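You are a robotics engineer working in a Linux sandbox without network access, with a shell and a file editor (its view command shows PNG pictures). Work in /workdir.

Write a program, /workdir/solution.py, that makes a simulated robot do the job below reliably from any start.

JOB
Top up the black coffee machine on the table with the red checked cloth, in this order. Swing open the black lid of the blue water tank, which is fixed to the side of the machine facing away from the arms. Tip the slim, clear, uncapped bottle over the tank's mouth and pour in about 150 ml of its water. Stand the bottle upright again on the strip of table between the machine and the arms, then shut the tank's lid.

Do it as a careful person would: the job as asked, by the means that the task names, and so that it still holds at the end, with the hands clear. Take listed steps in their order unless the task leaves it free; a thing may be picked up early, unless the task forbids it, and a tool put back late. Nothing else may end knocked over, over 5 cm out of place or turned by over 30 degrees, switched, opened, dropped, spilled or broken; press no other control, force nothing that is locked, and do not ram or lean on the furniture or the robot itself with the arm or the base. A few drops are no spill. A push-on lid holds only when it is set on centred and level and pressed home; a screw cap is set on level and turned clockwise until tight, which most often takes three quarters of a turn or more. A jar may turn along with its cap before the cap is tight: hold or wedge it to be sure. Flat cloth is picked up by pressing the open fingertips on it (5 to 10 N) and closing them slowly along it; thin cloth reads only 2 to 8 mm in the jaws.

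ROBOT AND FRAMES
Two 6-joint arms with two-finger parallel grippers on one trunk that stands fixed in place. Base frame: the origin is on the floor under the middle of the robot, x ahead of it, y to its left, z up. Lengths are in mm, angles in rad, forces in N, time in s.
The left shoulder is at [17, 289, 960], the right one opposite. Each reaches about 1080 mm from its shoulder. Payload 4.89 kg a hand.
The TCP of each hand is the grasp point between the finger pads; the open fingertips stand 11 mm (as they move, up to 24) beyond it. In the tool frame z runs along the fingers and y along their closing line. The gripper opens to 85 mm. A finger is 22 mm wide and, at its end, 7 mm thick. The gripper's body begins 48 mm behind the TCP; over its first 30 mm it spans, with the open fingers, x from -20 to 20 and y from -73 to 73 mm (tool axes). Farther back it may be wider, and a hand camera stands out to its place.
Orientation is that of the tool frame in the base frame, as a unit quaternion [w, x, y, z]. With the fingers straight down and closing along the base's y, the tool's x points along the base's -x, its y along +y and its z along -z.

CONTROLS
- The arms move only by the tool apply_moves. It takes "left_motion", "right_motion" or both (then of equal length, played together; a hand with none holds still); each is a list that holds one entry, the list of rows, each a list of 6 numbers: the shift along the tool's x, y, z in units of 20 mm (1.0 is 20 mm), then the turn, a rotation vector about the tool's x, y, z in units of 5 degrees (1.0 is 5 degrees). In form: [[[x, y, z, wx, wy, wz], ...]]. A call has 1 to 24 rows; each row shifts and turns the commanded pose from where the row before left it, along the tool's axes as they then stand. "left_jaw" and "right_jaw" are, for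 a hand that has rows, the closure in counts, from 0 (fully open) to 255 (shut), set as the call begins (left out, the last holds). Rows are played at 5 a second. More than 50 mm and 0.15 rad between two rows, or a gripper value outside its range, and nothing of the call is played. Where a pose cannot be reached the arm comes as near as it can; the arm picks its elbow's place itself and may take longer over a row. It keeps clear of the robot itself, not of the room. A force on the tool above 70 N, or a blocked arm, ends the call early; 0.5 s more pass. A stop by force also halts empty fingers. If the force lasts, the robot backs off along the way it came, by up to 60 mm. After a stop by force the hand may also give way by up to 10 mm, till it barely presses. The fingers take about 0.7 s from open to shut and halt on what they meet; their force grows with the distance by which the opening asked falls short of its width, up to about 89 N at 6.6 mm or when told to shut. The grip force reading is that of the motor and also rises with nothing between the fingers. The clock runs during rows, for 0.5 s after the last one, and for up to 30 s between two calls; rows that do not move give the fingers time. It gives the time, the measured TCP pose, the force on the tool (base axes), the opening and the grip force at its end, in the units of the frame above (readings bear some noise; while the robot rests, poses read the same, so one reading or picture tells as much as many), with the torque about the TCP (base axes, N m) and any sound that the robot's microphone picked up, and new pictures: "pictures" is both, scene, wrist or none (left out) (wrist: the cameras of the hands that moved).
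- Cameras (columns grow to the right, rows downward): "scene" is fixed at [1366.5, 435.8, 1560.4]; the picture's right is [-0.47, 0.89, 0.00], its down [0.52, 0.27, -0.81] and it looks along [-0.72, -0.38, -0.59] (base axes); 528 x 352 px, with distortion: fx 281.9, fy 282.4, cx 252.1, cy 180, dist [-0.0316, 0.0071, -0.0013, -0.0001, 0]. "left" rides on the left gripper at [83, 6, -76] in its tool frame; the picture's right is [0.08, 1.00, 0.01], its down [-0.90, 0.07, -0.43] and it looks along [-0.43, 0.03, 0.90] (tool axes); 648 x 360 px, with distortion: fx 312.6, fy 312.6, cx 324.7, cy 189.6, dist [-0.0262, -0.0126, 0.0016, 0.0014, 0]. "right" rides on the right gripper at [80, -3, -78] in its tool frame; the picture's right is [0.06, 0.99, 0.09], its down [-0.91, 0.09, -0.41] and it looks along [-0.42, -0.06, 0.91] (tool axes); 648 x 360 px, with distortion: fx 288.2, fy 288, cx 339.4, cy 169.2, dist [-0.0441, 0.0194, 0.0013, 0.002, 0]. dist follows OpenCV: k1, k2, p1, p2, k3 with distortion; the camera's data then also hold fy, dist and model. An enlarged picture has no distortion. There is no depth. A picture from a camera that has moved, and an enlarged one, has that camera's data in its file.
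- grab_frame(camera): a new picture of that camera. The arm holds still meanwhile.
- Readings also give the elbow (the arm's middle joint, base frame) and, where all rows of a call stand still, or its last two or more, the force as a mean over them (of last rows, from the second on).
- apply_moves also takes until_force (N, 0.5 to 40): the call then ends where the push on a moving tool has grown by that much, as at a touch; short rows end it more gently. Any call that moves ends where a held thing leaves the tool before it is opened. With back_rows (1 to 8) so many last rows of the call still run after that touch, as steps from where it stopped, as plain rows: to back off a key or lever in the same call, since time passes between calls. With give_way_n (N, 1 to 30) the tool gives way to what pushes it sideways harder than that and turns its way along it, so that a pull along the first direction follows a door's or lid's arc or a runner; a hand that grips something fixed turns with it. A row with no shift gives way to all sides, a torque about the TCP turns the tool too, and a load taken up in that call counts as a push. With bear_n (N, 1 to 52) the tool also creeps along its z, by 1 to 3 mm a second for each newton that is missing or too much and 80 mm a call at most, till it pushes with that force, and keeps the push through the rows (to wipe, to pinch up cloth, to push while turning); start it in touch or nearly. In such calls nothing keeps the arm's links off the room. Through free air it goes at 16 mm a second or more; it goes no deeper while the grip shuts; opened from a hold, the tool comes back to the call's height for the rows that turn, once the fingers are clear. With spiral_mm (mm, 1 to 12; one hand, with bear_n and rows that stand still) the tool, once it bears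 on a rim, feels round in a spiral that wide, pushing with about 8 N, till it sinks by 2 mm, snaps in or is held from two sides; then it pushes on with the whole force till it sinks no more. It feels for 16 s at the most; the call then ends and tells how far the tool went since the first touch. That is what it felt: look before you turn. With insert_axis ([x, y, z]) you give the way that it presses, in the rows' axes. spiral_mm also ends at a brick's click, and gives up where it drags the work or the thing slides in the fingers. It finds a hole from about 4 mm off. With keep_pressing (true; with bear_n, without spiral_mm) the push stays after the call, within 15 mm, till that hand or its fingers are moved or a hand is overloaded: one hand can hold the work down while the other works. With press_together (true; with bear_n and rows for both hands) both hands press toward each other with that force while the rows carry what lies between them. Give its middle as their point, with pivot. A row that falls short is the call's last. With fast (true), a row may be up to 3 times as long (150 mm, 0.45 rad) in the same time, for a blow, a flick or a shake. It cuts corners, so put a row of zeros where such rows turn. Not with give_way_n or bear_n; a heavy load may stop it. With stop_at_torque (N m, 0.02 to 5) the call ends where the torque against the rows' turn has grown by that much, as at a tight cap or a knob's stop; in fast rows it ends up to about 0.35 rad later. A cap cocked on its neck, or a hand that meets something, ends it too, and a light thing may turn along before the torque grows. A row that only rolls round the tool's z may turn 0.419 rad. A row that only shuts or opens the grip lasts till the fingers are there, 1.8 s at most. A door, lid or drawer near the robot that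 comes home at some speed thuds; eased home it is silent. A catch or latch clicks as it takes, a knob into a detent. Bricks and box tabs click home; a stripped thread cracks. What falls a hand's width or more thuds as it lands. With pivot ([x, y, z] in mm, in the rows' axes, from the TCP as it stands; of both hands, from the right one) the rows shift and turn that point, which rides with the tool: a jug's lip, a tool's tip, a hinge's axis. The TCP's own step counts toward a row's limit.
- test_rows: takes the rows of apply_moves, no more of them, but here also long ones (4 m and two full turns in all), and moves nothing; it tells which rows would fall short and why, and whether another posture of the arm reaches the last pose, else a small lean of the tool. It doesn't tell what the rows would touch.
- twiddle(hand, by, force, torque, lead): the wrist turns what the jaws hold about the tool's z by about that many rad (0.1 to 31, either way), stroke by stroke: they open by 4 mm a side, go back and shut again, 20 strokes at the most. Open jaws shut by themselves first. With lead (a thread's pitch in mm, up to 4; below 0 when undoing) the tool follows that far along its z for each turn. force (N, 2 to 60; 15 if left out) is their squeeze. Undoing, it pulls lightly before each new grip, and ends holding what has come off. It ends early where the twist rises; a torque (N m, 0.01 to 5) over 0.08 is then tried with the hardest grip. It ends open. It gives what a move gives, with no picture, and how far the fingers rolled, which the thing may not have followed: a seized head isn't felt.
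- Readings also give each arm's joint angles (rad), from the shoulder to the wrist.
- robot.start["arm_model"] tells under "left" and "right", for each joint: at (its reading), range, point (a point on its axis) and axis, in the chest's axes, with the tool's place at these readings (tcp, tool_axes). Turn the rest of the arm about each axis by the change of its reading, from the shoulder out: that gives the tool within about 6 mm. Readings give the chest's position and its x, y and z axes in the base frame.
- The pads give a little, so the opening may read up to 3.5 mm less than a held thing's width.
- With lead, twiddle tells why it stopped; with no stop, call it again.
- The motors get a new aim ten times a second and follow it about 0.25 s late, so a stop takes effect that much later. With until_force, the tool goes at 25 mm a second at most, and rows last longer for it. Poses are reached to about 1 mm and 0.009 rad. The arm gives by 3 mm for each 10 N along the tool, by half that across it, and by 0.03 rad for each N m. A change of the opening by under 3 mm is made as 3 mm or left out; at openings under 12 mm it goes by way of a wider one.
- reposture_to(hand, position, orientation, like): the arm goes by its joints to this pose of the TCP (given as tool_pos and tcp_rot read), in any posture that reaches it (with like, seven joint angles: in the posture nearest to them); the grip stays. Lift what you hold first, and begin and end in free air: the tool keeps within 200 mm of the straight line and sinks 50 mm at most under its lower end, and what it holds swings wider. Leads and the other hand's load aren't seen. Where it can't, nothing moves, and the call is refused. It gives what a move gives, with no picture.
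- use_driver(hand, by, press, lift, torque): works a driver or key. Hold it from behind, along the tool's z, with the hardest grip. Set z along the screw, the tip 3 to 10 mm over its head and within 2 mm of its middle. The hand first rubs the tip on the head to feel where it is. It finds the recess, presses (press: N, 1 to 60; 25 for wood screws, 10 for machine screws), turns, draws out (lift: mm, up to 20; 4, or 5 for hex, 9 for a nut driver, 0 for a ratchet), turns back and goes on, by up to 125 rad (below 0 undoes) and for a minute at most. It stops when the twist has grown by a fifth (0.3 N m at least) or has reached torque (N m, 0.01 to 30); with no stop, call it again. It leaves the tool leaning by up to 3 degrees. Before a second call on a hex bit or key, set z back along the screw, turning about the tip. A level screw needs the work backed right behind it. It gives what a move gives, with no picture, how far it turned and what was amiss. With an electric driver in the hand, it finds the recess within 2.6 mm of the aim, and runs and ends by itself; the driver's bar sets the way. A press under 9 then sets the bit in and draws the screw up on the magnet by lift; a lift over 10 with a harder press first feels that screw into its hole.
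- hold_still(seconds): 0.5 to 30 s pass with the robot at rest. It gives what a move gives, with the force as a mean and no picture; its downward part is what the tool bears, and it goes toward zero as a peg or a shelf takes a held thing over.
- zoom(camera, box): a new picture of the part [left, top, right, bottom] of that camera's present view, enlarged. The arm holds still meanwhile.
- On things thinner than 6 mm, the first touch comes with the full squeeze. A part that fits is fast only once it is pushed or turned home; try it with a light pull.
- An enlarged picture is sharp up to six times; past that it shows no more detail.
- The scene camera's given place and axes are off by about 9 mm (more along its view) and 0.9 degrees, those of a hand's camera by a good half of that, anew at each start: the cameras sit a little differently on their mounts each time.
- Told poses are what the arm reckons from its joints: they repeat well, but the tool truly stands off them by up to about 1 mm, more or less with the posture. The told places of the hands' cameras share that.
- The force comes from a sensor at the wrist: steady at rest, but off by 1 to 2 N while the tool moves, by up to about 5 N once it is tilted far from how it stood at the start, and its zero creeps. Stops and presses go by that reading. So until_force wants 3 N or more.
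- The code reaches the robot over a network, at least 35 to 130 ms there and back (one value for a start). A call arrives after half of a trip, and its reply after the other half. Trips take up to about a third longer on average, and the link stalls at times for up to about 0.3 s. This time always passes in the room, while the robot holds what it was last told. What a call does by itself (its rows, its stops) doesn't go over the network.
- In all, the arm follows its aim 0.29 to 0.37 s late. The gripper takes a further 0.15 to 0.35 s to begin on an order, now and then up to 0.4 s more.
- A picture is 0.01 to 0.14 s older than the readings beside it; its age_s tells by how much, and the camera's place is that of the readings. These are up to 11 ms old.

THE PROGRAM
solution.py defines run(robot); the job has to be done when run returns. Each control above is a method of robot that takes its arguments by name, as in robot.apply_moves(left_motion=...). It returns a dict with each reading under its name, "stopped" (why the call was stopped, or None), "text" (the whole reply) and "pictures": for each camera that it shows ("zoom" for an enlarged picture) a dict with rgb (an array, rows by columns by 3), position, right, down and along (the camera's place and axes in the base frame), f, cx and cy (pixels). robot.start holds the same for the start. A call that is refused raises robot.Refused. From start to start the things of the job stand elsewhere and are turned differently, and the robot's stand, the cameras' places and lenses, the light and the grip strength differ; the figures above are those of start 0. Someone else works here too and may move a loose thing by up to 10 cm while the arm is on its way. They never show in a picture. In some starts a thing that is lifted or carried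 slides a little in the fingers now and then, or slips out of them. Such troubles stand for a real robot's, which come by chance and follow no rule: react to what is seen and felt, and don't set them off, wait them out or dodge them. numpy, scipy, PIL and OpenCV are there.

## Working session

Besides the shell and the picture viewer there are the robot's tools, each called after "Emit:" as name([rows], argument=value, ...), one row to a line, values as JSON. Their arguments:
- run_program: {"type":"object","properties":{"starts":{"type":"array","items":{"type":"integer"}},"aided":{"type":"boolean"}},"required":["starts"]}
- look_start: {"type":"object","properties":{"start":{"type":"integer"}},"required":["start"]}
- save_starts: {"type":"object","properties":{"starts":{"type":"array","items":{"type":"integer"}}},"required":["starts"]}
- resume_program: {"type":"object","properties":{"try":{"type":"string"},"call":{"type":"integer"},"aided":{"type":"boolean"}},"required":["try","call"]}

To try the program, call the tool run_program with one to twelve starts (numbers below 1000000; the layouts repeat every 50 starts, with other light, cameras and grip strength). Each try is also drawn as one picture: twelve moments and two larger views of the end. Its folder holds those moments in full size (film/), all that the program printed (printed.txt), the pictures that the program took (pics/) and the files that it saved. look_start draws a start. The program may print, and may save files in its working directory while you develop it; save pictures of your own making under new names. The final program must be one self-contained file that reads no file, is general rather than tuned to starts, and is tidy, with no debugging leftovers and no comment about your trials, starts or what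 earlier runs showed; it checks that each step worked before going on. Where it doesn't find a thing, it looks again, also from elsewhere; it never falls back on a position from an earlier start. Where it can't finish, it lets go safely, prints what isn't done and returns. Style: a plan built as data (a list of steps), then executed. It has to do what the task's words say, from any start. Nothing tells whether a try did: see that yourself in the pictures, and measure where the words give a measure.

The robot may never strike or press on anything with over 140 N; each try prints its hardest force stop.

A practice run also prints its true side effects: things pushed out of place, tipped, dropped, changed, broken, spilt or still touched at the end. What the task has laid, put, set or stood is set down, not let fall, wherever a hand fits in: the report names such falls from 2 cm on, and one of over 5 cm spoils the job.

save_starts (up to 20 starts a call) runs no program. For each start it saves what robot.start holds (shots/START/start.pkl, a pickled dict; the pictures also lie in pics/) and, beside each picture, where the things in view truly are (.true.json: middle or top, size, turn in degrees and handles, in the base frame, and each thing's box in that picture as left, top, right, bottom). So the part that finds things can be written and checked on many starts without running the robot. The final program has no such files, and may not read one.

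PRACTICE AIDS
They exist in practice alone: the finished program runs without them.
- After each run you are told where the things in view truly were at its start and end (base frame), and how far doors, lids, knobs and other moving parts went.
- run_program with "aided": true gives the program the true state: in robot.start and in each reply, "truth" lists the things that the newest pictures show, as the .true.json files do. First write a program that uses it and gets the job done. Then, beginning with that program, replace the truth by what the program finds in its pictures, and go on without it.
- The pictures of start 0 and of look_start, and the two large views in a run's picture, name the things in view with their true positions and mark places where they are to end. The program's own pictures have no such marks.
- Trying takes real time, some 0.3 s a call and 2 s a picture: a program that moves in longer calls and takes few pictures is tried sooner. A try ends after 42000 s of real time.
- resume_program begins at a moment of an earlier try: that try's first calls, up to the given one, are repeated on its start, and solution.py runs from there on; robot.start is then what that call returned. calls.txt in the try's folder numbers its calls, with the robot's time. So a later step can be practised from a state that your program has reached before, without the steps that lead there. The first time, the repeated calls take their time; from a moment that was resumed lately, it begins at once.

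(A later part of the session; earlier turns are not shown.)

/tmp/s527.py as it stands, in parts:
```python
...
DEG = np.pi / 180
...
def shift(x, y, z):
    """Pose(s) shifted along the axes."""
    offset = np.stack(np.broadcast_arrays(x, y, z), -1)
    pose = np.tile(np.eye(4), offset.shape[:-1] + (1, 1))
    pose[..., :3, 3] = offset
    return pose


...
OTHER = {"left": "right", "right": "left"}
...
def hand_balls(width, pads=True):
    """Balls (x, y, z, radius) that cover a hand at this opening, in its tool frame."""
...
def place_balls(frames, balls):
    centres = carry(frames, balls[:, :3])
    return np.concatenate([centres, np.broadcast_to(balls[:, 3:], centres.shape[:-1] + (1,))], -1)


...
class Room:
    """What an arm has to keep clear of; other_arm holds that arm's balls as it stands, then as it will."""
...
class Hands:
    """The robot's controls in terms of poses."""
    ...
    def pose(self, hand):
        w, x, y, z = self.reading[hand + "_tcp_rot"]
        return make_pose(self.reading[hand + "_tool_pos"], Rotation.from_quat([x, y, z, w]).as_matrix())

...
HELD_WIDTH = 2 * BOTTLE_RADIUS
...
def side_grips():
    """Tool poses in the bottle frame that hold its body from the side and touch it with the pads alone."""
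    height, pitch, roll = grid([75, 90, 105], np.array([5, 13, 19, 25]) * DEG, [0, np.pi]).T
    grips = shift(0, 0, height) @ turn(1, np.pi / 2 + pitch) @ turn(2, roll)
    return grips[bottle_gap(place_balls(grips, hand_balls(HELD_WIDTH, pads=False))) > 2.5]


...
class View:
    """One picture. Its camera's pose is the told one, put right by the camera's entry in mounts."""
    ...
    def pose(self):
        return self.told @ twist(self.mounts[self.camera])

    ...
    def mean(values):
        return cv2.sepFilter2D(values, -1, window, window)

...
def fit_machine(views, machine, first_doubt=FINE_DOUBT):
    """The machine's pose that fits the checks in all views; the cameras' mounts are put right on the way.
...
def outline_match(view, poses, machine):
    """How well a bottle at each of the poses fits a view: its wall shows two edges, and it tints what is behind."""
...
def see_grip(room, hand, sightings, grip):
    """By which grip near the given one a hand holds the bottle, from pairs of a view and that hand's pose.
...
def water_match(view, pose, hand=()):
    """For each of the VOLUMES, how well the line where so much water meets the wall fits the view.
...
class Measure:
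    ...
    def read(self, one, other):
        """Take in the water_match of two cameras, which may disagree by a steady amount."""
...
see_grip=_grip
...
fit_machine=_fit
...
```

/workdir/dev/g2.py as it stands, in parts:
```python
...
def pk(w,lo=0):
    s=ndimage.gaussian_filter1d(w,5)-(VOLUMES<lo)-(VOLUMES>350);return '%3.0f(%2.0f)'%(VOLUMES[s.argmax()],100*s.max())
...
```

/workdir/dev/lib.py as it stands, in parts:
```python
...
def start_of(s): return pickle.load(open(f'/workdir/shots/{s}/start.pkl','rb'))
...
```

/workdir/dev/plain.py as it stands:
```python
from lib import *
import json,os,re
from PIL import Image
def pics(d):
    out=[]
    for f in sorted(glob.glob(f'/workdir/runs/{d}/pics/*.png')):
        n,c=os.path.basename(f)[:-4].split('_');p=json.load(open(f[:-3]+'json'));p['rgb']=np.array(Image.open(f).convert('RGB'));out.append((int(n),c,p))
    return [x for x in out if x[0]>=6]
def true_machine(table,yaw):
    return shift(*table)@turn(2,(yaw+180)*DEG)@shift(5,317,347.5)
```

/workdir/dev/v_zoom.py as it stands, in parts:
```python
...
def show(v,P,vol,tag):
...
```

Emit:
run_program(starts=[701,713,719,725,702,707,710,716,723,731,735,738])

```text
start 701: the program ran to its end; ended at 581 s after 357 calls; force stops 0; side effects: none; picture: runs/039_start701/film.png
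truly, at the start (base frame, mm): water tank lid middle [784.0, 11.0, 1083.0], turned to 14.6 degrees (shut 0.0, open 80.0); soda bottle middle [690.0, 454.0, 825.0], turned 23.0 degrees; coffee machine water tank middle [781.0, 15.0, 931.0], turned 129.0 degrees; coffee table top [579.0, 327.0, 728.0], turned 39.0 degrees; wooden stirrer middle [608.0, 178.0, 1161.0], turned -141.0 degrees; sugar sachet middle [612.0, 184.0, 1156.0], turned -138.0 degrees; sugar sachet middle [604.0, 177.0, 1144.0], turned -140.0 degrees; sugar sachet middle [610.0, 182.0, 1150.0], turned -142.0 degrees; wooden stirrer middle [616.0, 169.0, 1161.0], turned -141.0 degrees; sugar sachet middle [607.0, 179.0, 1138.0], turned -138.0 degrees; sugar sachet middle [609.0, 181.0, 1133.0], turned -138.0 degrees; sugar sachet middle [602.0, 176.0, 1127.0], turned -141.0 degrees; sugar sachet middle [598.0, 172.0, 1121.0], turned -141.0 degrees; wooden stirrer middle [623.0, 159.0, 1161.0], turned -141.0 degrees; sugar sachet middle [610.0, 182.0, 1115.0], turned -143.0 degrees; wooden stirrer middle [631.0, 150.0, 1161.0], turned -141.0 degrees
truly, at the end (base frame, mm): water tank lid middle [784.0, 11.0, 1068.0], turned to -0.0 degrees (shut 0.0, open 80.0); soda bottle middle [629.0, 366.0, 825.0], turned -144.0 degrees; coffee machine water tank middle [781.0, 15.0, 931.0], turned 129.0 degrees; sugar sachet middle [612.0, 184.0, 1156.0], turned -138.0 degrees; wooden stirrer middle [608.0, 178.0, 1161.0], turned -141.0 degrees
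truly, parts that move: water tank lid turns from 0 (shut) to 80 (open) degrees: 14.6 at the start, -0 to 80 on the way, -0 at the end; coffee machine power switch turns from 0 (shut) to 90 (open) degrees: 90 at the start, 90 to 90 on the way, 90 at the end; large coffee button slides from 0 (shut) to 4 (open) mm: -0 at the start, -0 to -0 on the way, -0 at the end; small coffee button slides from 0 (shut) to 4 (open) mm: -0 at the start, -0 to -0 on the way, -0 at the end; hot water button slides from 0 (shut) to 4 (open) mm: -0 at the start, -0 to -0 on the way, -0 at the end; capsule flap turns from 0 (shut) to 85 (open) degrees: -0 at the start, -0 to -0 on the way, -0 at the end; used capsule drawer slides from 0 (shut) to 100 (open) mm: 0 at the start, 0 to 0 on the way, 0 at the end
Poured 152 ml.
The job is done.

start 713: the program ran to its end; ended at 496 s after 341 calls; force stops 0; side effects: none; picture: runs/039_start713/film.png
truly, at the start (base frame, mm): water tank lid middle [801.0, -169.0, 1054.0], turned to -0.0 degrees (shut 0.0, open 80.0); soda bottle middle [795.0, 285.0, 811.0], turned 88.0 degrees; coffee machine water tank middle [798.0, -164.0, 916.0], turned 120.0 degrees; coffee table top [644.0, 174.0, 713.0], turned 30.0 degrees; wooden stirrer middle [652.0, 22.0, 1146.0], turned -150.0 degrees; sugar sachet middle [647.0, 22.0, 1130.0], turned -148.0 degrees; sugar sachet middle [657.0, 28.0, 1142.0], turned -147.0 degrees; sugar sachet middle [654.0, 26.0, 1136.0], turned -151.0 degrees; sugar sachet middle [650.0, 24.0, 1124.0], turned -146.0 degrees; wooden stirrer middle [658.0, 12.0, 1146.0], turned -150.0 degrees; sugar sachet middle [641.0, 18.0, 1106.0], turned -150.0 degrees; sugar sachet middle [646.0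, 21.0, 1112.0], turned -149.0 degrees; sugar sachet middle [652.0, 25.0, 1118.0], turned -147.0 degrees; sugar sachet middle [664.0, -15.0, 1142.0], turned -153.0 degrees; wooden stirrer middle [664.0, 2.0, 1146.0], turned -150.0 degrees; sugar sachet middle [654.0, 26.0, 1100.0], turned -152.0 degrees
truly, at the end (base frame, mm): water tank lid middle [801.0, -169.0, 1054.0], turned to 0.0 degrees (shut 0.0, open 80.0); soda bottle middle [701.0, 209.0, 811.0], turned -30.0 degrees; coffee machine water tank middle [798.0, -164.0, 916.0], turned 120.0 degrees; coffee table top [644.0, 174.0, 713.0], turned 30.0 degrees
truly, parts that move: water tank lid turns from 0 (shut) to 80 (open) degrees: -0 at the start, -0 to 80 on the way, 0 at the end; coffee machine power switch turns from 0 (shut) to 90 (open) degrees: 90 at the start, 90 to 90 on the way, 90 at the end; hot water button slides from 0 (shut) to 4 (open) mm: -0 at the start, -0 to -0 on the way, -0 at the end; large coffee button slides from 0 (shut) to 4 (open) mm: -0 at the start, -0 to -0 on the way, -0 at the end; small coffee button slides from 0 (shut) to 4 (open) mm: -0 at the start, -0 to -0 on the way, -0 at the end; capsule flap turns from 0 (shut) to 85 (open) degrees: -0 at the start, -0 to -0 on the way, -0 at the end; used capsule drawer slides from 0 (shut) to 100 (open) mm: 0 at the start, 0 to 0 on the way, 0 at the end
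Poured 153 ml.
The job is done.

start 719: the program ran to its end; ended at 420 s after 295 calls; force stops 0; side effects: none; picture: runs/039_start719/film.png
truly, at the start (base frame, mm): water tank lid middle [840.0, 88.0, 1066.0], turned to 14.5 degrees (shut 0.0, open 80.0); soda bottle middle [405.0, 31.0, 808.0], turned -23.0 degrees; coffee machine water tank middle [836.0, 85.0, 914.0], turned -138.0 degrees; coffee table top [538.0, -137.0, 710.0], turned 132.0 degrees; paper cup middle [703.0, 60.0, 1225.0], turned 95.0 degrees; paper cup middle [625.0, -10.0, 1122.0], turned 95.0 degrees; paper cup middle [703.0, 60.0, 1191.0], turned 95.0 degrees; paper cup middle [703.0, 60.0, 1156.0], turned 95.0 degrees; capsule flap middle [622.0, 104.0, 1020.0], turned to -0.0 degrees (shut 0.0, open 85.0); sugar sachet middle [678.0, -94.0, 1139.0], turned -44.0 degrees; wooden stirrer middle [685.0, -98.0, 1143.0], turned -47.0 degrees; sugar sachet middle [680.0, -96.0, 1133.0], turned -49.0 degrees; paper cup middle [703.0, 60.0, 1122.0], turned 95.0 degrees; sugar sachet middle [686.0, -103.0, 1127.0], turned -46.0 degrees; sugar sachet middle [683.0, -100.0, 1121.0], turned -44.0 degrees; wooden stirrer middle [693.0, -90.0, 1143.0], turned -48.0 degrees
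truly, at the end (base frame, mm): water tank lid middle [840.0, 88.0, 1051.0], turned to 0.0 degrees (shut 0.0, open 80.0); soda bottle middle [410.0, 5.0, 808.0], turned -10.0 degrees; coffee machine water tank middle [836.0, 85.0, 914.0], turned -138.0 degrees; coffee table top [538.0, -137.0, 710.0], turned 132.0 degrees
truly, parts that move: water tank lid turns from 0 (shut) to 80 (open) degrees: 14.5 at the start, 0 to 80 on the way, 0 at the end; capsule flap turns from 0 (shut) to 85 (open) degrees: -0 at the start, -0 to -0 on the way, -0 at the end; small coffee button slides from 0 (shut) to 4 (open) mm: -0 at the start, -0 to -0 on the way, -0 at the end; large coffee button slides from 0 (shut) to 4 (open) mm: -0 at the start, -0 to -0 on the way, -0 at the end; hot water button slides from 0 (shut) to 4 (open) mm: -0 at the start, -0 to -0 on the way, -0 at the end; coffee machine power switch turns from 0 (shut) to 90 (open) degrees: 90 at the start, 90 to 90 on the way, 90 at the end; used capsule drawer slides from 0 (shut) to 100 (open) mm: 0 at the start, 0 to 0 on the way, 0 at the end
Poured 154 ml.
The job is done.

start 725: the program ran to its end; ended at 563 s after 372 calls; force stops 0; side effects: none; picture: runs/039_start725/film.png
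truly, at the start (base frame, mm): water tank lid middle [657.0, -130.0, 1072.0], turned to 12.3 degrees (shut 0.0, open 80.0); soda bottle middle [586.0, 256.0, 816.0], turned 39.0 degrees; coffee machine water tank middle [654.0, -126.0, 922.0], turned 131.0 degrees; coffee table top [437.0, 176.0, 719.0], turned 41.0 degrees; wooden stirrer middle [473.0, 29.0, 1152.0], turned -138.0 degrees; sugar sachet middle [477.0, 35.0, 1148.0], turned -135.0 degrees; wooden stirrer middle [481.0, 20.0, 1152.0], turned -138.0 degrees; sugar sachet middle [475.0, 33.0, 1142.0], turned -139.0 degrees; sugar sachet middle [469.0, 27.0, 1136.0], turned -137.0 degrees; wooden stirrer middle [489.0, 11.0, 1152.0], turned -139.0 degrees; sugar sachet middle [472.0, 30.0, 1130.0], turned -135.0 degrees; wooden stirrer middle [497.0, 2.0, 1152.0], turned -138.0 degrees; sugar sachet middle [474.0, 32.0, 1124.0], turned -135.0 degrees; sugar sachet middle [492.0, -5.0, 1148.0], turned -142.0 degrees; sugar sachet middle [468.0, 26.0, 1118.0], turned -138.0 degrees; sugar sachet middle [504.0, 5.0, 1142.0], turned -142.0 degrees
truly, at the end (base frame, mm): water tank lid middle [657.0, -130.0, 1059.0], turned to 0.0 degrees (shut 0.0, open 80.0); soda bottle middle [468.0, 205.0, 816.0], turned 46.0 degrees; coffee machine water tank middle [654.0, -126.0, 922.0], turned 131.0 degrees; coffee table top [437.0, 176.0, 719.0], turned 41.0 degrees
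truly, parts that move: water tank lid turns from 0 (shut) to 80 (open) degrees: 12.3 at the start, 0 to 80 on the way, 0 at the end; capsule flap turns from 0 (shut) to 85 (open) degrees: -0 at the start, -0 to -0 on the way, -0 at the end; small coffee button slides from 0 (shut) to 4 (open) mm: -0 at the start, -0 to -0 on the way, -0 at the end; large coffee button slides from 0 (shut) to 4 (open) mm: -0 at the start, -0 to -0 on the way, -0 at the end; hot water button slides from 0 (shut) to 4 (open) mm: -0 at the start, -0 to -0 on the way, -0 at the end; coffee machine power switch turns from 0 (shut) to 90 (open) degrees: 90 at the start, 90 to 90 on the way, 90 at the end; used capsule drawer slides from 0 (shut) to 100 (open) mm: 0 at the start, 0 to 0 on the way, 0 at the end
Poured 153 ml.
The job is done.

start 702: the program ran to its end; ended at 452 s after 304 calls; force stops 0; side effects: none; picture: runs/039_start702/film.png
truly, at the start (base frame, mm): water tank lid middle [620.0, 226.0, 1051.0], turned to -0.0 degrees (shut 0.0, open 80.0); soda bottle middle [605.0, -223.0, 808.0], turned 4.0 degrees; coffee machine water tank middle [623.0, 221.0, 914.0], turned -58.0 degrees; coffee table top [787.0, -112.0, 711.0], turned -148.0 degrees; paper cup middle [622.0, 86.0, 1225.0], turned 175.0 degrees; paper cup middle [622.0, 86.0, 1191.0], turned 175.0 degrees; paper cup middle [622.0, 86.0, 1156.0], turned 175.0 degrees; capsule flap middle [565.0, 15.0, 1020.0], turned to -0.0 degrees (shut 0.0, open 85.0); paper cup middle [622.0, 86.0, 1122.0], turned 175.0 degrees; paper cup middle [678.0, -3.0, 1122.0], turned 175.0 degrees; paper cup middle [685.0, 131.0, 1225.0], turned 175.0 degrees; paper cup middle [685.0, 131.0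, 1191.0], turned 175.0 degrees; small coffee button middle [656.0, -40.0, 1021.0], slid to -0.0 (shut 0.0, open 4.0); paper cup middle [685.0, 131.0, 1156.0], turned 175.0 degrees; paper cup middle [685.0, 131.0, 1122.0], turned 175.0 degrees; large coffee button middle [656.0, -40.0, 981.0], slid to -0.0 (shut 0.0, open 4.0)
truly, at the end (base frame, mm): water tank lid middle [620.0, 226.0, 1051.0], turned to -0.0 degrees (shut 0.0, open 80.0); soda bottle middle [646.0, -201.0, 808.0], turned 0.0 degrees; coffee machine water tank middle [623.0, 221.0, 914.0], turned -58.0 degrees; coffee table top [787.0, -112.0, 711.0], turned -148.0 degrees
truly, parts that move: water tank lid turns from 0 (shut) to 80 (open) degrees: -0 at the start, -0 to 80 on the way, -0 at the end; capsule flap turns from 0 (shut) to 85 (open) degrees: -0 at the start, -0 to -0 on the way, -0 at the end; small coffee button slides from 0 (shut) to 4 (open) mm: -0 at the start, -0 to -0 on the way, -0 at the end; large coffee button slides from 0 (shut) to 4 (open) mm: -0 at the start, -0 to -0 on the way, -0 at the end; hot water button slides from 0 (shut) to 4 (open) mm: -0 at the start, -0 to -0 on the way, -0 at the end; coffee machine power switch turns from 0 (shut) to 90 (open) degrees: 90 at the start, 90 to 90 on the way, 90 at the end; used capsule drawer slides from 0 (shut) to 100 (open) mm: 0 at the start, 0 to 0 on the way, 0 at the end
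Poured 153 ml.
The job is done.

start 707: the program ran to its end; ended at 440 s after 297 calls; force stops 0; side effects: none; picture: runs/039_start707/film.png
truly, at the start (base frame, mm): water tank lid middle [777.0, -72.0, 1067.0], turned to 15.1 degrees (shut 0.0, open 80.0); soda bottle middle [405.0, 152.0, 809.0], turned 121.0 degrees; coffee machine water tank middle [772.0, -72.0, 914.0], turned 175.0 degrees; coffee table top [407.0, -1.0, 711.0], turned 85.0 degrees; wooden stirrer middle [535.0, -83.0, 1144.0], turned -95.0 degrees; sugar sachet middle [534.0, -76.0, 1140.0], turned -92.0 degrees; sugar sachet middle [533.0, -79.0, 1134.0], turned -96.0 degrees; wooden stirrer middle [547.0, -84.0, 1144.0], turned -95.0 degrees; sugar sachet middle [533.0, -87.0, 1128.0], turned -94.0 degrees; sugar sachet middle [533.0, -83.0, 1122.0], turned -92.0 degrees; wooden stirrer middle [559.0, -85.0, 1144.0], turned -95.0 degrees; sugar sachet middle [533.0, -81.0, 1116.0], turned -92.0 degrees; sugar sachet middle [532.0, -89.0, 1110.0], turned -95.0 degrees; sugar sachet middle [532.0, -94.0, 1104.0], turned -95.0 degrees; wooden stirrer middle [571.0, -86.0, 1144.0], turned -95.0 degrees; sugar sachet middle [572.0, -95.0, 1140.0], turned -98.0 degrees
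truly, at the end (base frame, mm): water tank lid middle [777.0, -72.0, 1052.0], turned to -0.0 degrees (shut 0.0, open 80.0); soda bottle middle [416.0, 140.0, 809.0], turned 132.0 degrees; coffee machine water tank middle [772.0, -72.0, 914.0], turned 175.0 degrees; coffee table top [407.0, -1.0, 711.0], turned 85.0 degrees
truly, parts that move: water tank lid turns from 0 (shut) to 80 (open) degrees: 15.1 at the start, -0 to 80 on the way, -0 at the end; capsule flap turns from 0 (shut) to 85 (open) degrees: -0 at the start, -0 to -0 on the way, -0 at the end; small coffee button slides from 0 (shut) to 4 (open) mm: -0 at the start, -0 to -0 on the way, -0 at the end; large coffee button slides from 0 (shut) to 4 (open) mm: -0 at the start, -0 to -0 on the way, -0 at the end; hot water button slides from 0 (shut) to 4 (open) mm: -0 at the start, -0 to -0 on the way, -0 at the end; used capsule drawer slides from 0 (shut) to 100 (open) mm: 0 at the start, 0 to 0 on the way, 0 at the end; coffee machine power switch turns from 0 (shut) to 90 (open) degrees: 90 at the start, 90 to 90 on the way, 90 at the end
Poured 153 ml.
The job is done.

start 710: the program ran to its end; ended at 428 s after 292 calls; force stops 0; side effects: none; picture: runs/039_start710/film.png
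truly, at the start (base frame, mm): water tank lid middle [706.0, 39.0, 1074.0], turned to 10.1 degrees (shut 0.0, open 80.0); soda bottle middle [381.0, 207.0, 820.0], turned -126.0 degrees; coffee machine water tank middle [701.0, 39.0, 926.0], turned 176.0 degrees; coffee table top [334.0, 100.0, 723.0], turned 86.0 degrees; paper cup middle [474.0, 126.0, 1134.0], turned 63.0 degrees; wooden stirrer middle [464.0, 21.0, 1156.0], turned -93.0 degrees; wooden stirrer middle [476.0, 20.0, 1156.0], turned -93.0 degrees; sugar sachet middle [462.0, 28.0, 1151.0], turned -90.0 degrees; sugar sachet middle [462.0, 17.0, 1139.0], turned -92.0 degrees; sugar sachet middle [462.0, 25.0, 1145.0], turned -94.0 degrees; wooden stirrer middle [488.0, 20.0, 1156.0], turned -94.0 degrees; sugar sachet middle [462.0, 21.0, 1133.0], turned -90.0 degrees; sugar sachet middle [501.0, 11.0, 1151.0], turned -97.0 degrees; wooden stirrer middle [500.0, 19.0, 1156.0], turned -93.0 degrees; sugar sachet middle [462.0, 15.0, 1122.0], turned -93.0 degrees; sugar sachet middle [462.0, 23.0, 1128.0], turned -90.0 degrees
truly, at the end (base frame, mm): water tank lid middle [706.0, 39.0, 1063.0], turned to -0.0 degrees (shut 0.0, open 80.0); soda bottle middle [338.0, 184.0, 820.0], turned -144.0 degrees; coffee machine water tank middle [701.0, 39.0, 926.0], turned 176.0 degrees; coffee table top [334.0, 100.0, 723.0], turned 86.0 degrees; paper cup middle [474.0, 126.0, 1134.0], turned 63.0 degrees
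truly, parts that move: water tank lid turns from 0 (shut) to 80 (open) degrees: 10.1 at the start, -0 to 80 on the way, -0 at the end; capsule flap turns from 0 (shut) to 85 (open) degrees: -0 at the start, -0 to -0 on the way, -0 at the end; small coffee button slides from 0 (shut) to 4 (open) mm: -0 at the start, -0 to -0 on the way, -0 at the end; large coffee button slides from 0 (shut) to 4 (open) mm: -0 at the start, -0 to -0 on the way, -0 at the end; hot water button slides from 0 (shut) to 4 (open) mm: -0 at the start, -0 to -0 on the way, -0 at the end; used capsule drawer slides from 0 (shut) to 100 (open) mm: 0 at the start, 0 to 0 on the way, 0 at the end; coffee machine power switch turns from 0 (shut) to 90 (open) degrees: 90 at the start, 90 to 90 on the way, 90 at the end
Poured 152 ml.
The job is done.

start 716: the program ran to its end; ended at 479 s after 328 calls; force stops 0; side effects: none; picture: runs/039_start716/film.png
truly, at the start (base frame, mm): water tank lid middle [743.0, -90.0, 1081.0], turned to 13.0 degrees (shut 0.0, open 80.0); soda bottle middle [415.0, 118.0, 825.0], turned -51.0 degrees; coffee machine water tank middle [738.0, -90.0, 931.0], turned 178.0 degrees; coffee table top [369.0, -41.0, 728.0], turned 88.0 degrees; wooden stirrer middle [502.0, -115.0, 1161.0], turned -92.0 degrees; sugar sachet middle [500.0, -108.0, 1156.0], turned -89.0 degrees; sugar sachet middle [500.0, -111.0, 1150.0], turned -93.0 degrees; sugar sachet middle [500.0, -119.0, 1144.0], turned -90.0 degrees; wooden stirrer middle [514.0, -115.0, 1161.0], turned -92.0 degrees; sugar sachet middle [500.0, -115.0, 1138.0], turned -88.0 degrees; wooden stirrer middle [526.0, -116.0, 1161.0], turned -92.0 degrees; sugar sachet middle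 [500.0, -113.0, 1133.0], turned -89.0 degrees; sugar sachet middle [500.0, -121.0, 1127.0], turned -91.0 degrees; sugar sachet middle [499.0, -127.0, 1121.0], turned -92.0 degrees; wooden stirrer middle [538.0, -116.0, 1161.0], turned -92.0 degrees; sugar sachet middle [539.0, -125.0, 1156.0], turned -95.0 degrees
truly, at the end (base frame, mm): water tank lid middle [743.0, -90.0, 1068.0], turned to -0.0 degrees (shut 0.0, open 80.0); soda bottle middle [375.0, 130.0, 825.0], turned -53.0 degrees; coffee machine water tank middle [738.0, -90.0, 931.0], turned 178.0 degrees; coffee table top [369.0, -41.0, 728.0], turned 88.0 degrees
truly, parts that move: water tank lid turns from 0 (shut) to 80 (open) degrees: 13 at the start, -0 to 80 on the way, -0 at the end; small coffee button slides from 0 (shut) to 4 (open) mm: -0 at the start, -0 to -0 on the way, -0 at the end; coffee machine power switch turns from 0 (shut) to 90 (open) degrees: 90 at the start, 90 to 90 on the way, 90 at the end; capsule flap turns from 0 (shut) to 85 (open) degrees: -0 at the start, -0 to -0 on the way, -0 at the end; large coffee button slides from 0 (shut) to 4 (open) mm: -0 at the start, -0 to -0 on the way, -0 at the end; hot water button slides from 0 (shut) to 4 (open) mm: -0 at the start, -0 to -0 on the way, -0 at the end; used capsule drawer slides from 0 (shut) to 100 (open) mm: 0 at the start, 0 to 0 on the way, 0 at the end
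Could not pour 150 ml into the tank: the water in the bottle does not show clearly.
Poured 176 ml.
The job is done.

start 723: the program ran to its end; ended at 430 s after 308 calls; force stops 0; side effects: none; picture: runs/039_start723/film.png
truly, at the start (base frame, mm): water tank lid middle [684.0, -34.0, 1060.0], turned to -0.0 degrees (shut 0.0, open 80.0); soda bottle middle [357.0, 184.0, 817.0], turned -52.0 degrees; coffee machine water tank middle [678.0, -33.0, 923.0], turned 173.0 degrees; coffee table top [316.0, 51.0, 720.0], turned 83.0 degrees; paper cup middle [470.0, 67.0, 1131.0], turned 46.0 degrees; sugar sachet middle [440.0, -28.0, 1148.0], turned -94.0 degrees; paper cup middle [574.0, 53.0, 1234.0], turned 46.0 degrees; wooden stirrer middle [441.0, -35.0, 1152.0], turned -97.0 degrees; sugar sachet middle [440.0, -31.0, 1142.0], turned -98.0 degrees; wooden stirrer middle [453.0, -37.0, 1152.0], turned -97.0 degrees; wooden stirrer middle [465.0, -39.0, 1152.0], turned -97.0 degrees; paper cup middle [574.0, 53.0, 1200.0], turned 46.0 degrees; sugar sachet middle [439.0, -39.0, 1136.0], turned -96.0 degrees; sugar sachet middle [439.0, -36.0, 1130.0], turned -94.0 degrees; wooden stirrer middle [477.0, -40.0, 1152.0], turned -97.0 degrees; sugar sachet middle [478.0, -48.0, 1148.0], turned -101.0 degrees
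truly, at the end (base frame, mm): water tank lid middle [684.0, -34.0, 1060.0], turned to -0.0 degrees (shut 0.0, open 80.0); soda bottle middle [339.0, 204.0, 817.0], turned -50.0 degrees; coffee machine water tank middle [678.0, -33.0, 923.0], turned 173.0 degrees; coffee table top [316.0, 51.0, 720.0], turned 83.0 degrees
truly, parts that move: water tank lid turns from 0 (shut) to 80 (open) degrees: -0 at the start, -0 to 80 on the way, -0 at the end; small coffee button slides from 0 (shut) to 4 (open) mm: -0 at the start, -0 to -0 on the way, -0 at the end; capsule flap turns from 0 (shut) to 85 (open) degrees: -0 at the start, -0 to -0 on the way, -0 at the end; large coffee button slides from 0 (shut) to 4 (open) mm: -0 at the start, -0 to -0 on the way, -0 at the end; hot water button slides from 0 (shut) to 4 (open) mm: -0 at the start, -0 to -0 on the way, -0 at the end; used capsule drawer slides from 0 (shut) to 100 (open) mm: 0 at the start, 0 to 0 on the way, 0 at the end; coffee machine power switch turns from 0 (shut) to 90 (open) degrees: 90 at the start, 90 to 90 on the way, 90 at the end
Poured 156 ml.
The job is done.

start 731: the program ran to its end; ended at 420 s after 304 calls; force stops 0; side effects: none; picture: runs/039_start731/film.png
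truly, at the start (base frame, mm): water tank lid middle [780.0, -89.0, 1076.0], turned to 12.2 degrees (shut 0.0, open 80.0); soda bottle middle [464.0, 105.0, 820.0], turned 12.0 degrees; coffee machine water tank middle [775.0, -89.0, 926.0], turned 172.0 degrees; coffee table top [413.0, -1.0, 723.0], turned 82.0 degrees; wooden stirrer middle [538.0, -89.0, 1156.0], turned -98.0 degrees; sugar sachet middle [537.0, -82.0, 1151.0], turned -95.0 degrees; sugar sachet middle [536.0, -85.0, 1145.0], turned -99.0 degrees; sugar sachet middle [535.0, -93.0, 1139.0], turned -96.0 degrees; wooden stirrer middle [549.0, -91.0, 1156.0], turned -98.0 degrees; sugar sachet middle [536.0, -89.0, 1133.0], turned -94.0 degrees; sugar sachet middle [536.0, -87.0, 1128.0], turned -94.0 degrees; sugar sachet middle [535.0, -95.0, 1122.0], turned -97.0 degrees; wooden stirrer middle [561.0, -92.0, 1156.0], turned -98.0 degrees; sugar sachet middle [534.0, -100.0, 1116.0], turned -98.0 degrees; wooden stirrer middle [573.0, -94.0, 1156.0], turned -98.0 degrees; sugar sachet middle [536.0, -85.0, 1110.0], turned -100.0 degrees
truly, at the end (base frame, mm): water tank lid middle [780.0, -89.0, 1063.0], turned to -0.0 degrees (shut 0.0, open 80.0); soda bottle middle [422.0, 87.0, 820.0], turned 2.0 degrees; coffee machine water tank middle [775.0, -89.0, 926.0], turned 172.0 degrees; coffee table top [413.0, -1.0, 723.0], turned 82.0 degrees
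truly, parts that move: water tank lid turns from 0 (shut) to 80 (open) degrees: 12.2 at the start, -0 to 80 on the way, -0 at the end; coffee machine power switch turns from 0 (shut) to 90 (open) degrees: 90 at the start, 90 to 90 on the way, 90 at the end; small coffee button slides from 0 (shut) to 4 (open) mm: -0 at the start, -0 to -0 on the way, -0 at the end; large coffee button slides from 0 (shut) to 4 (open) mm: -0 at the start, -0 to -0 on the way, -0 at the end; hot water button slides from 0 (shut) to 4 (open) mm: -0 at the start, -0 to -0 on the way, -0 at the end; capsule flap turns from 0 (shut) to 85 (open) degrees: -0 at the start, -0 to -0 on the way, -0 at the end; used capsule drawer slides from 0 (shut) to 100 (open) mm: 0 at the start, 0 to 0 on the way, 0 at the end
Poured 149 ml.
The job is done.

start 735: the program ran to its end; ended at 422 s after 291 calls; force stops 0; side effects: none; picture: runs/039_start735/film.png
truly, at the start (base frame, mm): water tank lid middle [730.0, -26.0, 1066.0], turned to -0.0 degrees (shut 0.0, open 80.0); soda bottle middle [412.0, 137.0, 823.0], turned 30.0 degrees; coffee machine water tank middle [725.0, -26.0, 929.0], turned 178.0 degrees; coffee table top [357.0, 24.0, 726.0], turned 88.0 degrees; wooden stirrer middle [489.0, -51.0, 1159.0], turned -92.0 degrees; sugar sachet middle [487.0, -44.0, 1154.0], turned -89.0 degrees; wooden stirrer middle [501.0, -51.0, 1159.0], turned -92.0 degrees; sugar sachet middle [487.0, -47.0, 1148.0], turned -93.0 degrees; sugar sachet middle [487.0, -55.0, 1142.0], turned -90.0 degrees; wooden stirrer middle [513.0, -51.0, 1159.0], turned -92.0 degrees; paper cup middle [508.0, 54.0, 1137.0], turned 51.0 degrees; sugar sachet middle [487.0, -51.0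, 1136.0], turned -88.0 degrees; wooden stirrer middle [525.0, -52.0, 1159.0], turned -92.0 degrees; sugar sachet middle [487.0, -48.0, 1130.0], turned -89.0 degrees; sugar sachet middle [527.0, -60.0, 1154.0], turned -95.0 degrees; sugar sachet middle [487.0, -56.0, 1125.0], turned -91.0 degrees
truly, at the end (base frame, mm): water tank lid middle [730.0, -26.0, 1066.0], turned to -0.0 degrees (shut 0.0, open 80.0); soda bottle middle [357.0, 119.0, 823.0], turned 1.0 degrees; coffee machine water tank middle [725.0, -26.0, 929.0], turned 178.0 degrees; coffee table top [357.0, 24.0, 726.0], turned 88.0 degrees
truly, parts that move: water tank lid turns from 0 (shut) to 80 (open) degrees: -0 at the start, -0 to 80 on the way, -0 at the end; small coffee button slides from 0 (shut) to 4 (open) mm: -0 at the start, -0 to -0 on the way, -0 at the end; coffee machine power switch turns from 0 (shut) to 90 (open) degrees: 90 at the start, 90 to 90 on the way, 90 at the end; capsule flap turns from 0 (shut) to 85 (open) degrees: -0 at the start, -0 to -0 on the way, -0 at the end; large coffee button slides from 0 (shut) to 4 (open) mm: -0 at the start, -0 to -0 on the way, -0 at the end; hot water button slides from 0 (shut) to 4 (open) mm: -0 at the start, -0 to -0 on the way, -0 at the end; used capsule drawer slides from 0 (shut) to 100 (open) mm: 0 at the start, 0 to 0 on the way, 0 at the end
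Poured 150 ml.
The job is done.

start 738: the program ran to its end; ended at 403 s after 282 calls; force stops 0; side effects: none; picture: runs/039_start738/film.png
truly, at the start (base frame, mm): water tank lid middle [700.0, -34.0, 1086.0], turned to 15.8 degrees (shut 0.0, open 80.0); soda bottle middle [347.0, 226.0, 827.0], turned -24.0 degrees; coffee machine water tank middle [695.0, -34.0, 932.0], turned 177.0 degrees; coffee table top [328.0, 23.0, 729.0], turned 87.0 degrees; wooden stirrer middle [459.0, -55.0, 1162.0], turned -93.0 degrees; sugar sachet middle [457.0, -48.0, 1158.0], turned -90.0 degrees; wooden stirrer middle [471.0, -55.0, 1162.0], turned -93.0 degrees; sugar sachet middle [457.0, -50.0, 1152.0], turned -94.0 degrees; sugar sachet middle [457.0, -59.0, 1146.0], turned -91.0 degrees; wooden stirrer middle [483.0, -56.0, 1162.0], turned -93.0 degrees; sugar sachet middle [457.0, -55.0, 1140.0], turned -89.0 degrees; wooden stirrer middle [495.0, -56.0, 1162.0], turned -93.0 degrees; sugar sachet middle [496.0, -65.0, 1158.0], turned -96.0 degrees; sugar sachet middle [457.0, -52.0, 1134.0], turned -90.0 degrees; sugar sachet middle [457.0, -60.0, 1128.0], turned -92.0 degrees; sugar sachet middle [456.0, -66.0, 1122.0], turned -93.0 degrees
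truly, at the end (base frame, mm): water tank lid middle [701.0, -34.0, 1070.0], turned to 0.0 degrees (shut 0.0, open 80.0); soda bottle middle [339.0, 215.0, 827.0], turned -21.0 degrees; coffee machine water tank middle [695.0, -34.0, 932.0], turned 177.0 degrees; coffee table top [328.0, 23.0, 729.0], turned 87.0 degrees
truly, parts that move: water tank lid turns from 0 (shut) to 80 (open) degrees: 15.8 at the start, 0 to 80 on the way, 0 at the end; capsule flap turns from 0 (shut) to 85 (open) degrees: -0 at the start, -0 to -0 on the way, -0 at the end; small coffee button slides from 0 (shut) to 4 (open) mm: -0 at the start, -0 to -0 on the way, -0 at the end; large coffee button slides from 0 (shut) to 4 (open) mm: -0 at the start, -0 to -0 on the way, -0 at the end; hot water button slides from 0 (shut) to 4 (open) mm: -0 at the start, -0 to -0 on the way, -0 at the end; used capsule drawer slides from 0 (shut) to 100 (open) mm: 0 at the start, 0 to 0 on the way, 0 at the end; coffee machine power switch turns from 0 (shut) to 90 (open) degrees: 90 at the start, 90 to 90 on the way, 90 at the end
Poured 150 ml.
The job is done.
```

Emit:
save_starts(starts=[701,713,719,725,702,707,710,716,723,731,735,738])

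```text
shots/701: start.pkl, pics/000_scene.true.json, pics/000_right.true.json, pics/000_left.true.json
shots/713: start.pkl, pics/000_scene.true.json, pics/000_right.true.json, pics/000_left.true.json
shots/719: start.pkl, pics/000_scene.true.json, pics/000_right.true.json, pics/000_left.true.json
shots/725: start.pkl, pics/000_scene.true.json, pics/000_right.true.json, pics/000_left.true.json
shots/702: start.pkl, pics/000_scene.true.json, pics/000_right.true.json, pics/000_left.true.json
shots/707: start.pkl, pics/000_scene.true.json, pics/000_right.true.json, pics/000_left.true.json
shots/710: start.pkl, pics/000_scene.true.json, pics/000_right.true.json, pics/000_left.true.json
shots/716: start.pkl, pics/000_scene.true.json, pics/000_right.true.json, pics/000_left.true.json
shots/723: start.pkl, pics/000_scene.true.json, pics/000_right.true.json, pics/000_left.true.json
shots/731: start.pkl, pics/000_scene.true.json, pics/000_right.true.json, pics/000_left.true.json
shots/735: start.pkl, pics/000_scene.true.json, pics/000_right.true.json, pics/000_left.true.json
shots/738: start.pkl, pics/000_scene.true.json, pics/000_right.true.json, pics/000_left.true.json
```

```bash
cd /workdir/dev && export OMP_NUM_THREADS=1 OPENBLAS_NUM_THREADS=1 && cat > ../runs/039.txt <<'EOF'
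701 690 454 629 366 579 327 728 39
713 795 285 701 209 644 174 713 30
719 405 31 410 5 538 -137 710 132
725 586 256 468 205 437 176 719 41
702 605 -223 646 -201 787 -112 711 -148
707 405 152 416 140 407 -1 711 85
710 381 207 338 184 334 100 723 86
716 415 118 375 130 369 -41 728 88
723 357 184 339 204 316 51 720 83
731 464 105 422 87 413 -1 723 82
735 412 137 357 119 357 24 726 88
738 347 226 339 215 328 23 729 87
EOF
cat > v_all.py <<'EOF'
"""python v_all.py RUN START [OUT]: every gauging of an unaided try, re-measured."""
import sys;run,start,out=sys.argv[1],sys.argv[2],sys.argv[3:];sys.argv[1:]=[run,'x']
exec(open('v_zoom.py').read().split('rows=[]')[0])
s,bx,by,ex,ey,tx,ty,tz,yaw=[list(map(int,l.split())) for l in open(f'../runs/{run}.txt') if l.split()[0]==start][0]
P=pics(f'{run}_start{s}');P=P[max(i for i,x in enumerate(P) if x[1]=='scene'):]
mo={c:np.zeros(6) for c in('scene','left','right')};V=[View(c,p,mo) for n,c,p in P[:11]];m,w=fit_machine(V[:3],true_machine([tx,ty,tz],yaw),12);m,w=fit_machine(V,m)
class Rb:start=start_of(s)
I=[i for i,x in enumerate(P) if x[1]=='zoom'];ims=[];g=None;curves=[]
for k in range(0,len(I),3):
    hand=P[I[k]-1][1];eye=np.linalg.inv(Hands(Rb).pose(hand))@View(hand,Rb.start['pictures'][hand],mo).told;S=[]
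    for i in I[k:k+3]:
        a,b=View(hand,P[i-1][2],mo),View(OTHER[hand],P[i][2],mo);S+=[(x,a.told@np.linalg.inv(eye)) for x in(a,b)]
    if g is None:
        G=(shift(0,0,np.arange(0,30,1.5))[:,None]@side_grips()).reshape(-1,4,4);g=G[np.mean([outline_match(v,t@np.linalg.inv(G),m) for v,t in S],0).argmax()]
    me,g,PP=see_grip(Room(m),hand,S,g)
    w=np.reshape([water_match(v,p,place_balls(t,hand_balls(HELD_WIDTH))) for (v,t),p in zip(S,PP)],(3,2,-1)).mean(0);curves.append(w)
    print(s,k//3,'%.2f z%.0f p%.0f'%(me,g[2,3],np.arcsin(-g[2,2])/DEG),'own',pk(w[0],25),'other',pk(w[1],25),flush=True)
    ims.append(np.vstack([show(S[j][0],PP[j],float(pk(w[1],25)[:3]),str(k//3)) for j in(1,5)]))
np.save(f'/tmp/curves_{s}.npy',curves)
if out:cv2.imwrite(out[0],np.hstack(ims))
EOF
python v_all.py 039 716 /tmp/a1.png
```

```text
Traceback (most recent call last):
  File "/workdir/dev/v_all.py", line 4, in <module>
    s,bx,by,ex,ey,tx,ty,tz,yaw=[list(map(int,l.split())) for l in open(f'../runs/{run}.txt') if l.split()[0]==start][0]
                                                                  ~~~~^^^^^^^^^^^^^^^^^^^^^^
FileNotFoundError: [Errno 2] No such file or directory: '../runs/<function run at 0x7fa02bad1300>.txt'
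```

View /tmp/a1.png

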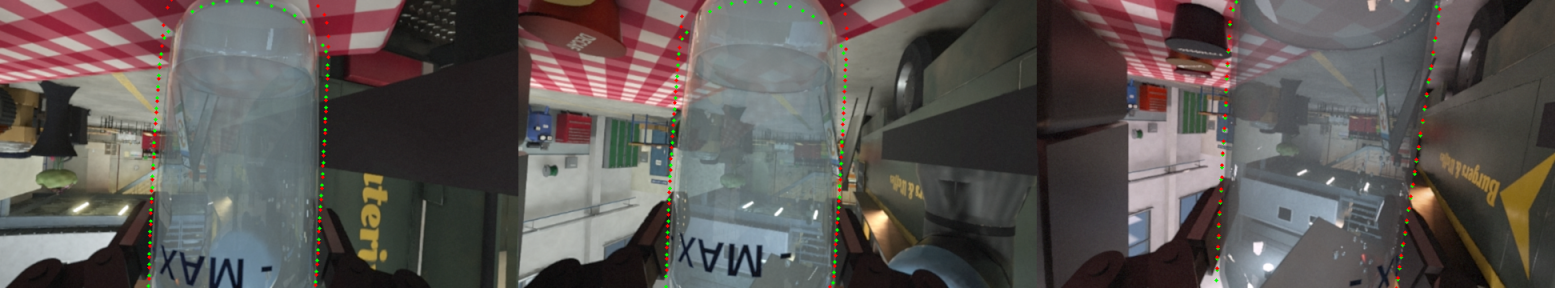

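```bash
cd /workdir/dev && export OMP_NUM_THREADS=1 OPENBLAS_NUM_THREADS=1 && sed -i 's/run,start,out=/RUN,start,out=/; s/\[run,/[RUN,/; s/{run}/{RUN}/g' v_all.py && python v_all.py 039 716 /tmp/a2.png
```

```text
716 0 0.44 z77 p19 own 261(20) other 245(17)
716 1 0.43 z77 p19 own 190(17) other 189(19)
716 2 0.45 z78 p19 own 136(16) other 127(14)
716 3 0.46 z76 p20 own  78(10) other  96(12)
716 4 0.43 z75 p21 own  80( 9) other  99( 9)
```

View /tmp/a2.png

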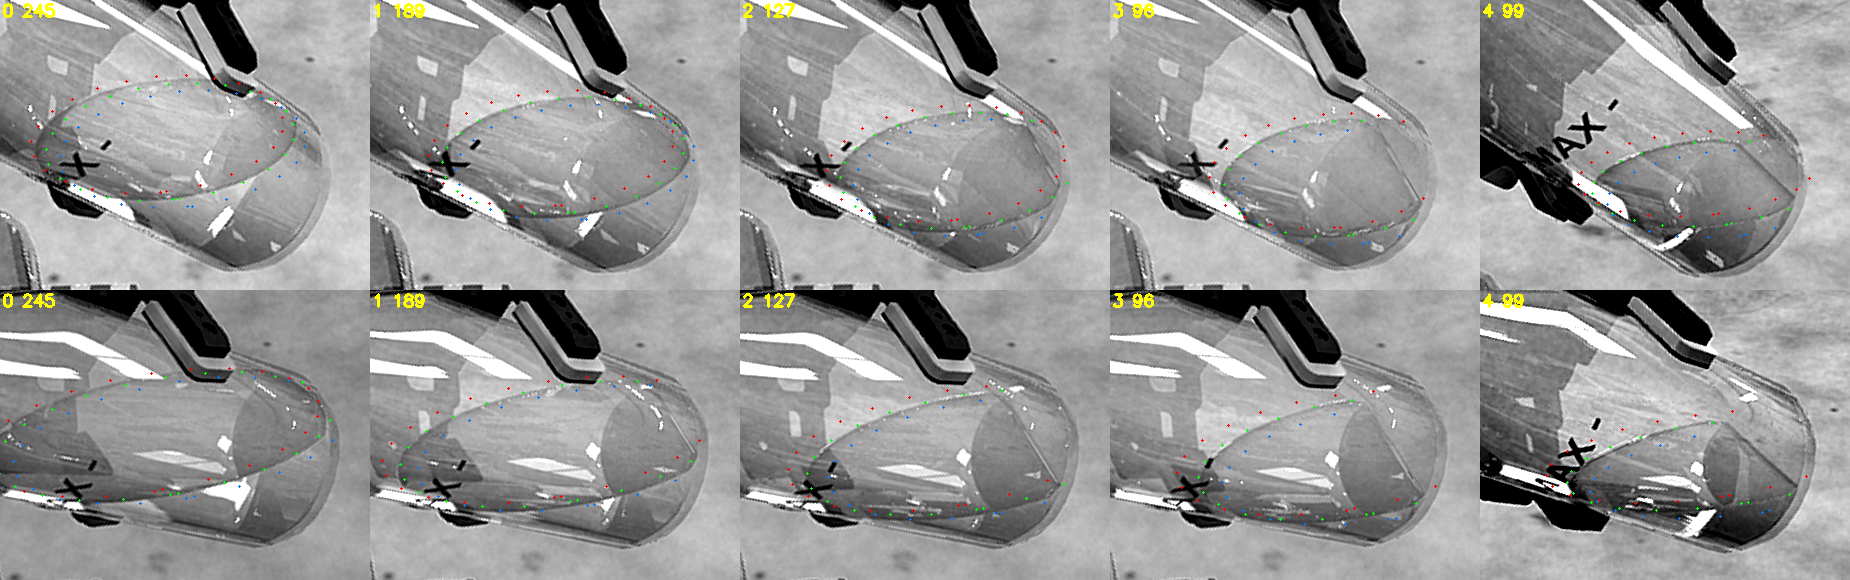

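```bash
cd /workdir/dev && export OMP_NUM_THREADS=1 OPENBLAS_NUM_THREADS=1 && ( (for s in 701 713 719 725 702 707; do python v_all.py 039 $s /tmp/v_$s.png; done > /tmp/w1.txt 2>&1) & (for s in 710 723 731 735 738; do python v_all.py 039 $s /tmp/v_$s.png; done > /tmp/w2.txt 2>&1); wait); cat /tmp/w1.txt /tmp/w2.txt | sed 's/( /(/g' | awk '{o[$1]=o[$1]" "$7; z[$1]=z[$1]" "$9} END{for(k in o)print k,"own",o[k],"| other",z[k]}'; python - <<'EOF'
import glob,re,numpy as np
for f in sorted(glob.glob('/workdir/runs/0[23]5_*/log.txt')+glob.glob('/workdir/runs/020_*/log.txt')):
    W=np.array([[float(x) for x in re.findall(r'-?\d+\.?\d*',l)[:6]] for l in open(f) if l.startswith('WATER')])
    if len(W)>1:print(f[-11:-8],'%d/%d/%d'%(W[0,0]-W[-1,0],W[0,1]-W[-1,1],W[-1,5]),'(%d,%d)'%tuple(100*W[[0,-1],2:4].min(0)),end='; ')
EOF
```

```text
701 own  237(9) 165(19) 102(17) 85(13) | other  250(13) 179(15) 110(16) 91(16)
702 own  243(22) 163(20) 102(12) 87(12) | other  230(15) 164(13) 101(15) 88(16)
707 own  258(23) 193(22) 123(16) 117(14) | other  250(6) 180(5) 121(6) 103(7)
710 own  233(29) 167(29) 100(18) 78(16) | other  215(21) 155(19) 87(16) 61(15)
713 own  214(11) 154(8) 93(15) 58(10) | other  204(36) 142(30) 87(21) 53(15)
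719 own  218(24) 148(18) 85(13) 63(17) | other  224(24) 158(23) 93(25) 68(26)
723 own  188(15) 119(10) 55(6) 32(7) | other  213(15) 149(14) 79(11) 49(9)
725 own  252(16) 183(14) 117(13) 94(14) | other  234(20) 165(24) 103(24) 79(25)
731 own  291(22) 226(21) 158(16) 122(16) | other  259(18) 215(15) 151(13) 116(11)
735 own  221(19) 151(14) 85(10) 71(8) | other  237(18) 177(15) 114(12) 96(9)
738 own  288(24) 226(21) 153(21) 125(16) | other  274(15) 220(14) 158(15) 148(16)
220 155/138/154 (9,2); 301 159/126/154 (8,6); 303 152/191/153 (14,13); 309 151/170/153 (15,14); 311 160/133/156 (14,16); 313 306/152/161 (10,-1); 314 151/67/150 (13,1); 319 133/153/146 (16,10); 322 148/147/147 (10,10); 325 143/149/148 (12,21); 326 168/127/148 (12,14); 328 150/94/161 (14,3); 314 155/150/153 (10,8); 328 153/154/151 (12,5); 401 158/217/152 (10,18); 405 135/155/151 (0,12); 411 134/153/150 (10,15); 413 132/142/150 (13,3); 416 162/138/154 (10,16); 420 147/162/151 (10,13); 422 149/140/148 (12,15); 423 95/155/153 (4,13); 425 153/151/152 (12,16); 426 158/149/152 (10,8); 101 155/149/151 (10,5); 125 151/151/149 (14,13); 201 157/154/155 (8,17); 501 151/155/153 (12,14); 519 145/260/147 (22,9); 527 151/151/150 (16,11); 601 151/155/152 (10,14); 625 154/153/151 (10,14); 
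```

```bash
cd /tmp && python -c "
import cv2,numpy as np
cv2.imwrite('/tmp/a3.png',np.vstack([cv2.imread(f'/tmp/v_{s}.png')[:,:1480] for s in (738,731)]))"
```

```text
(no output)
```

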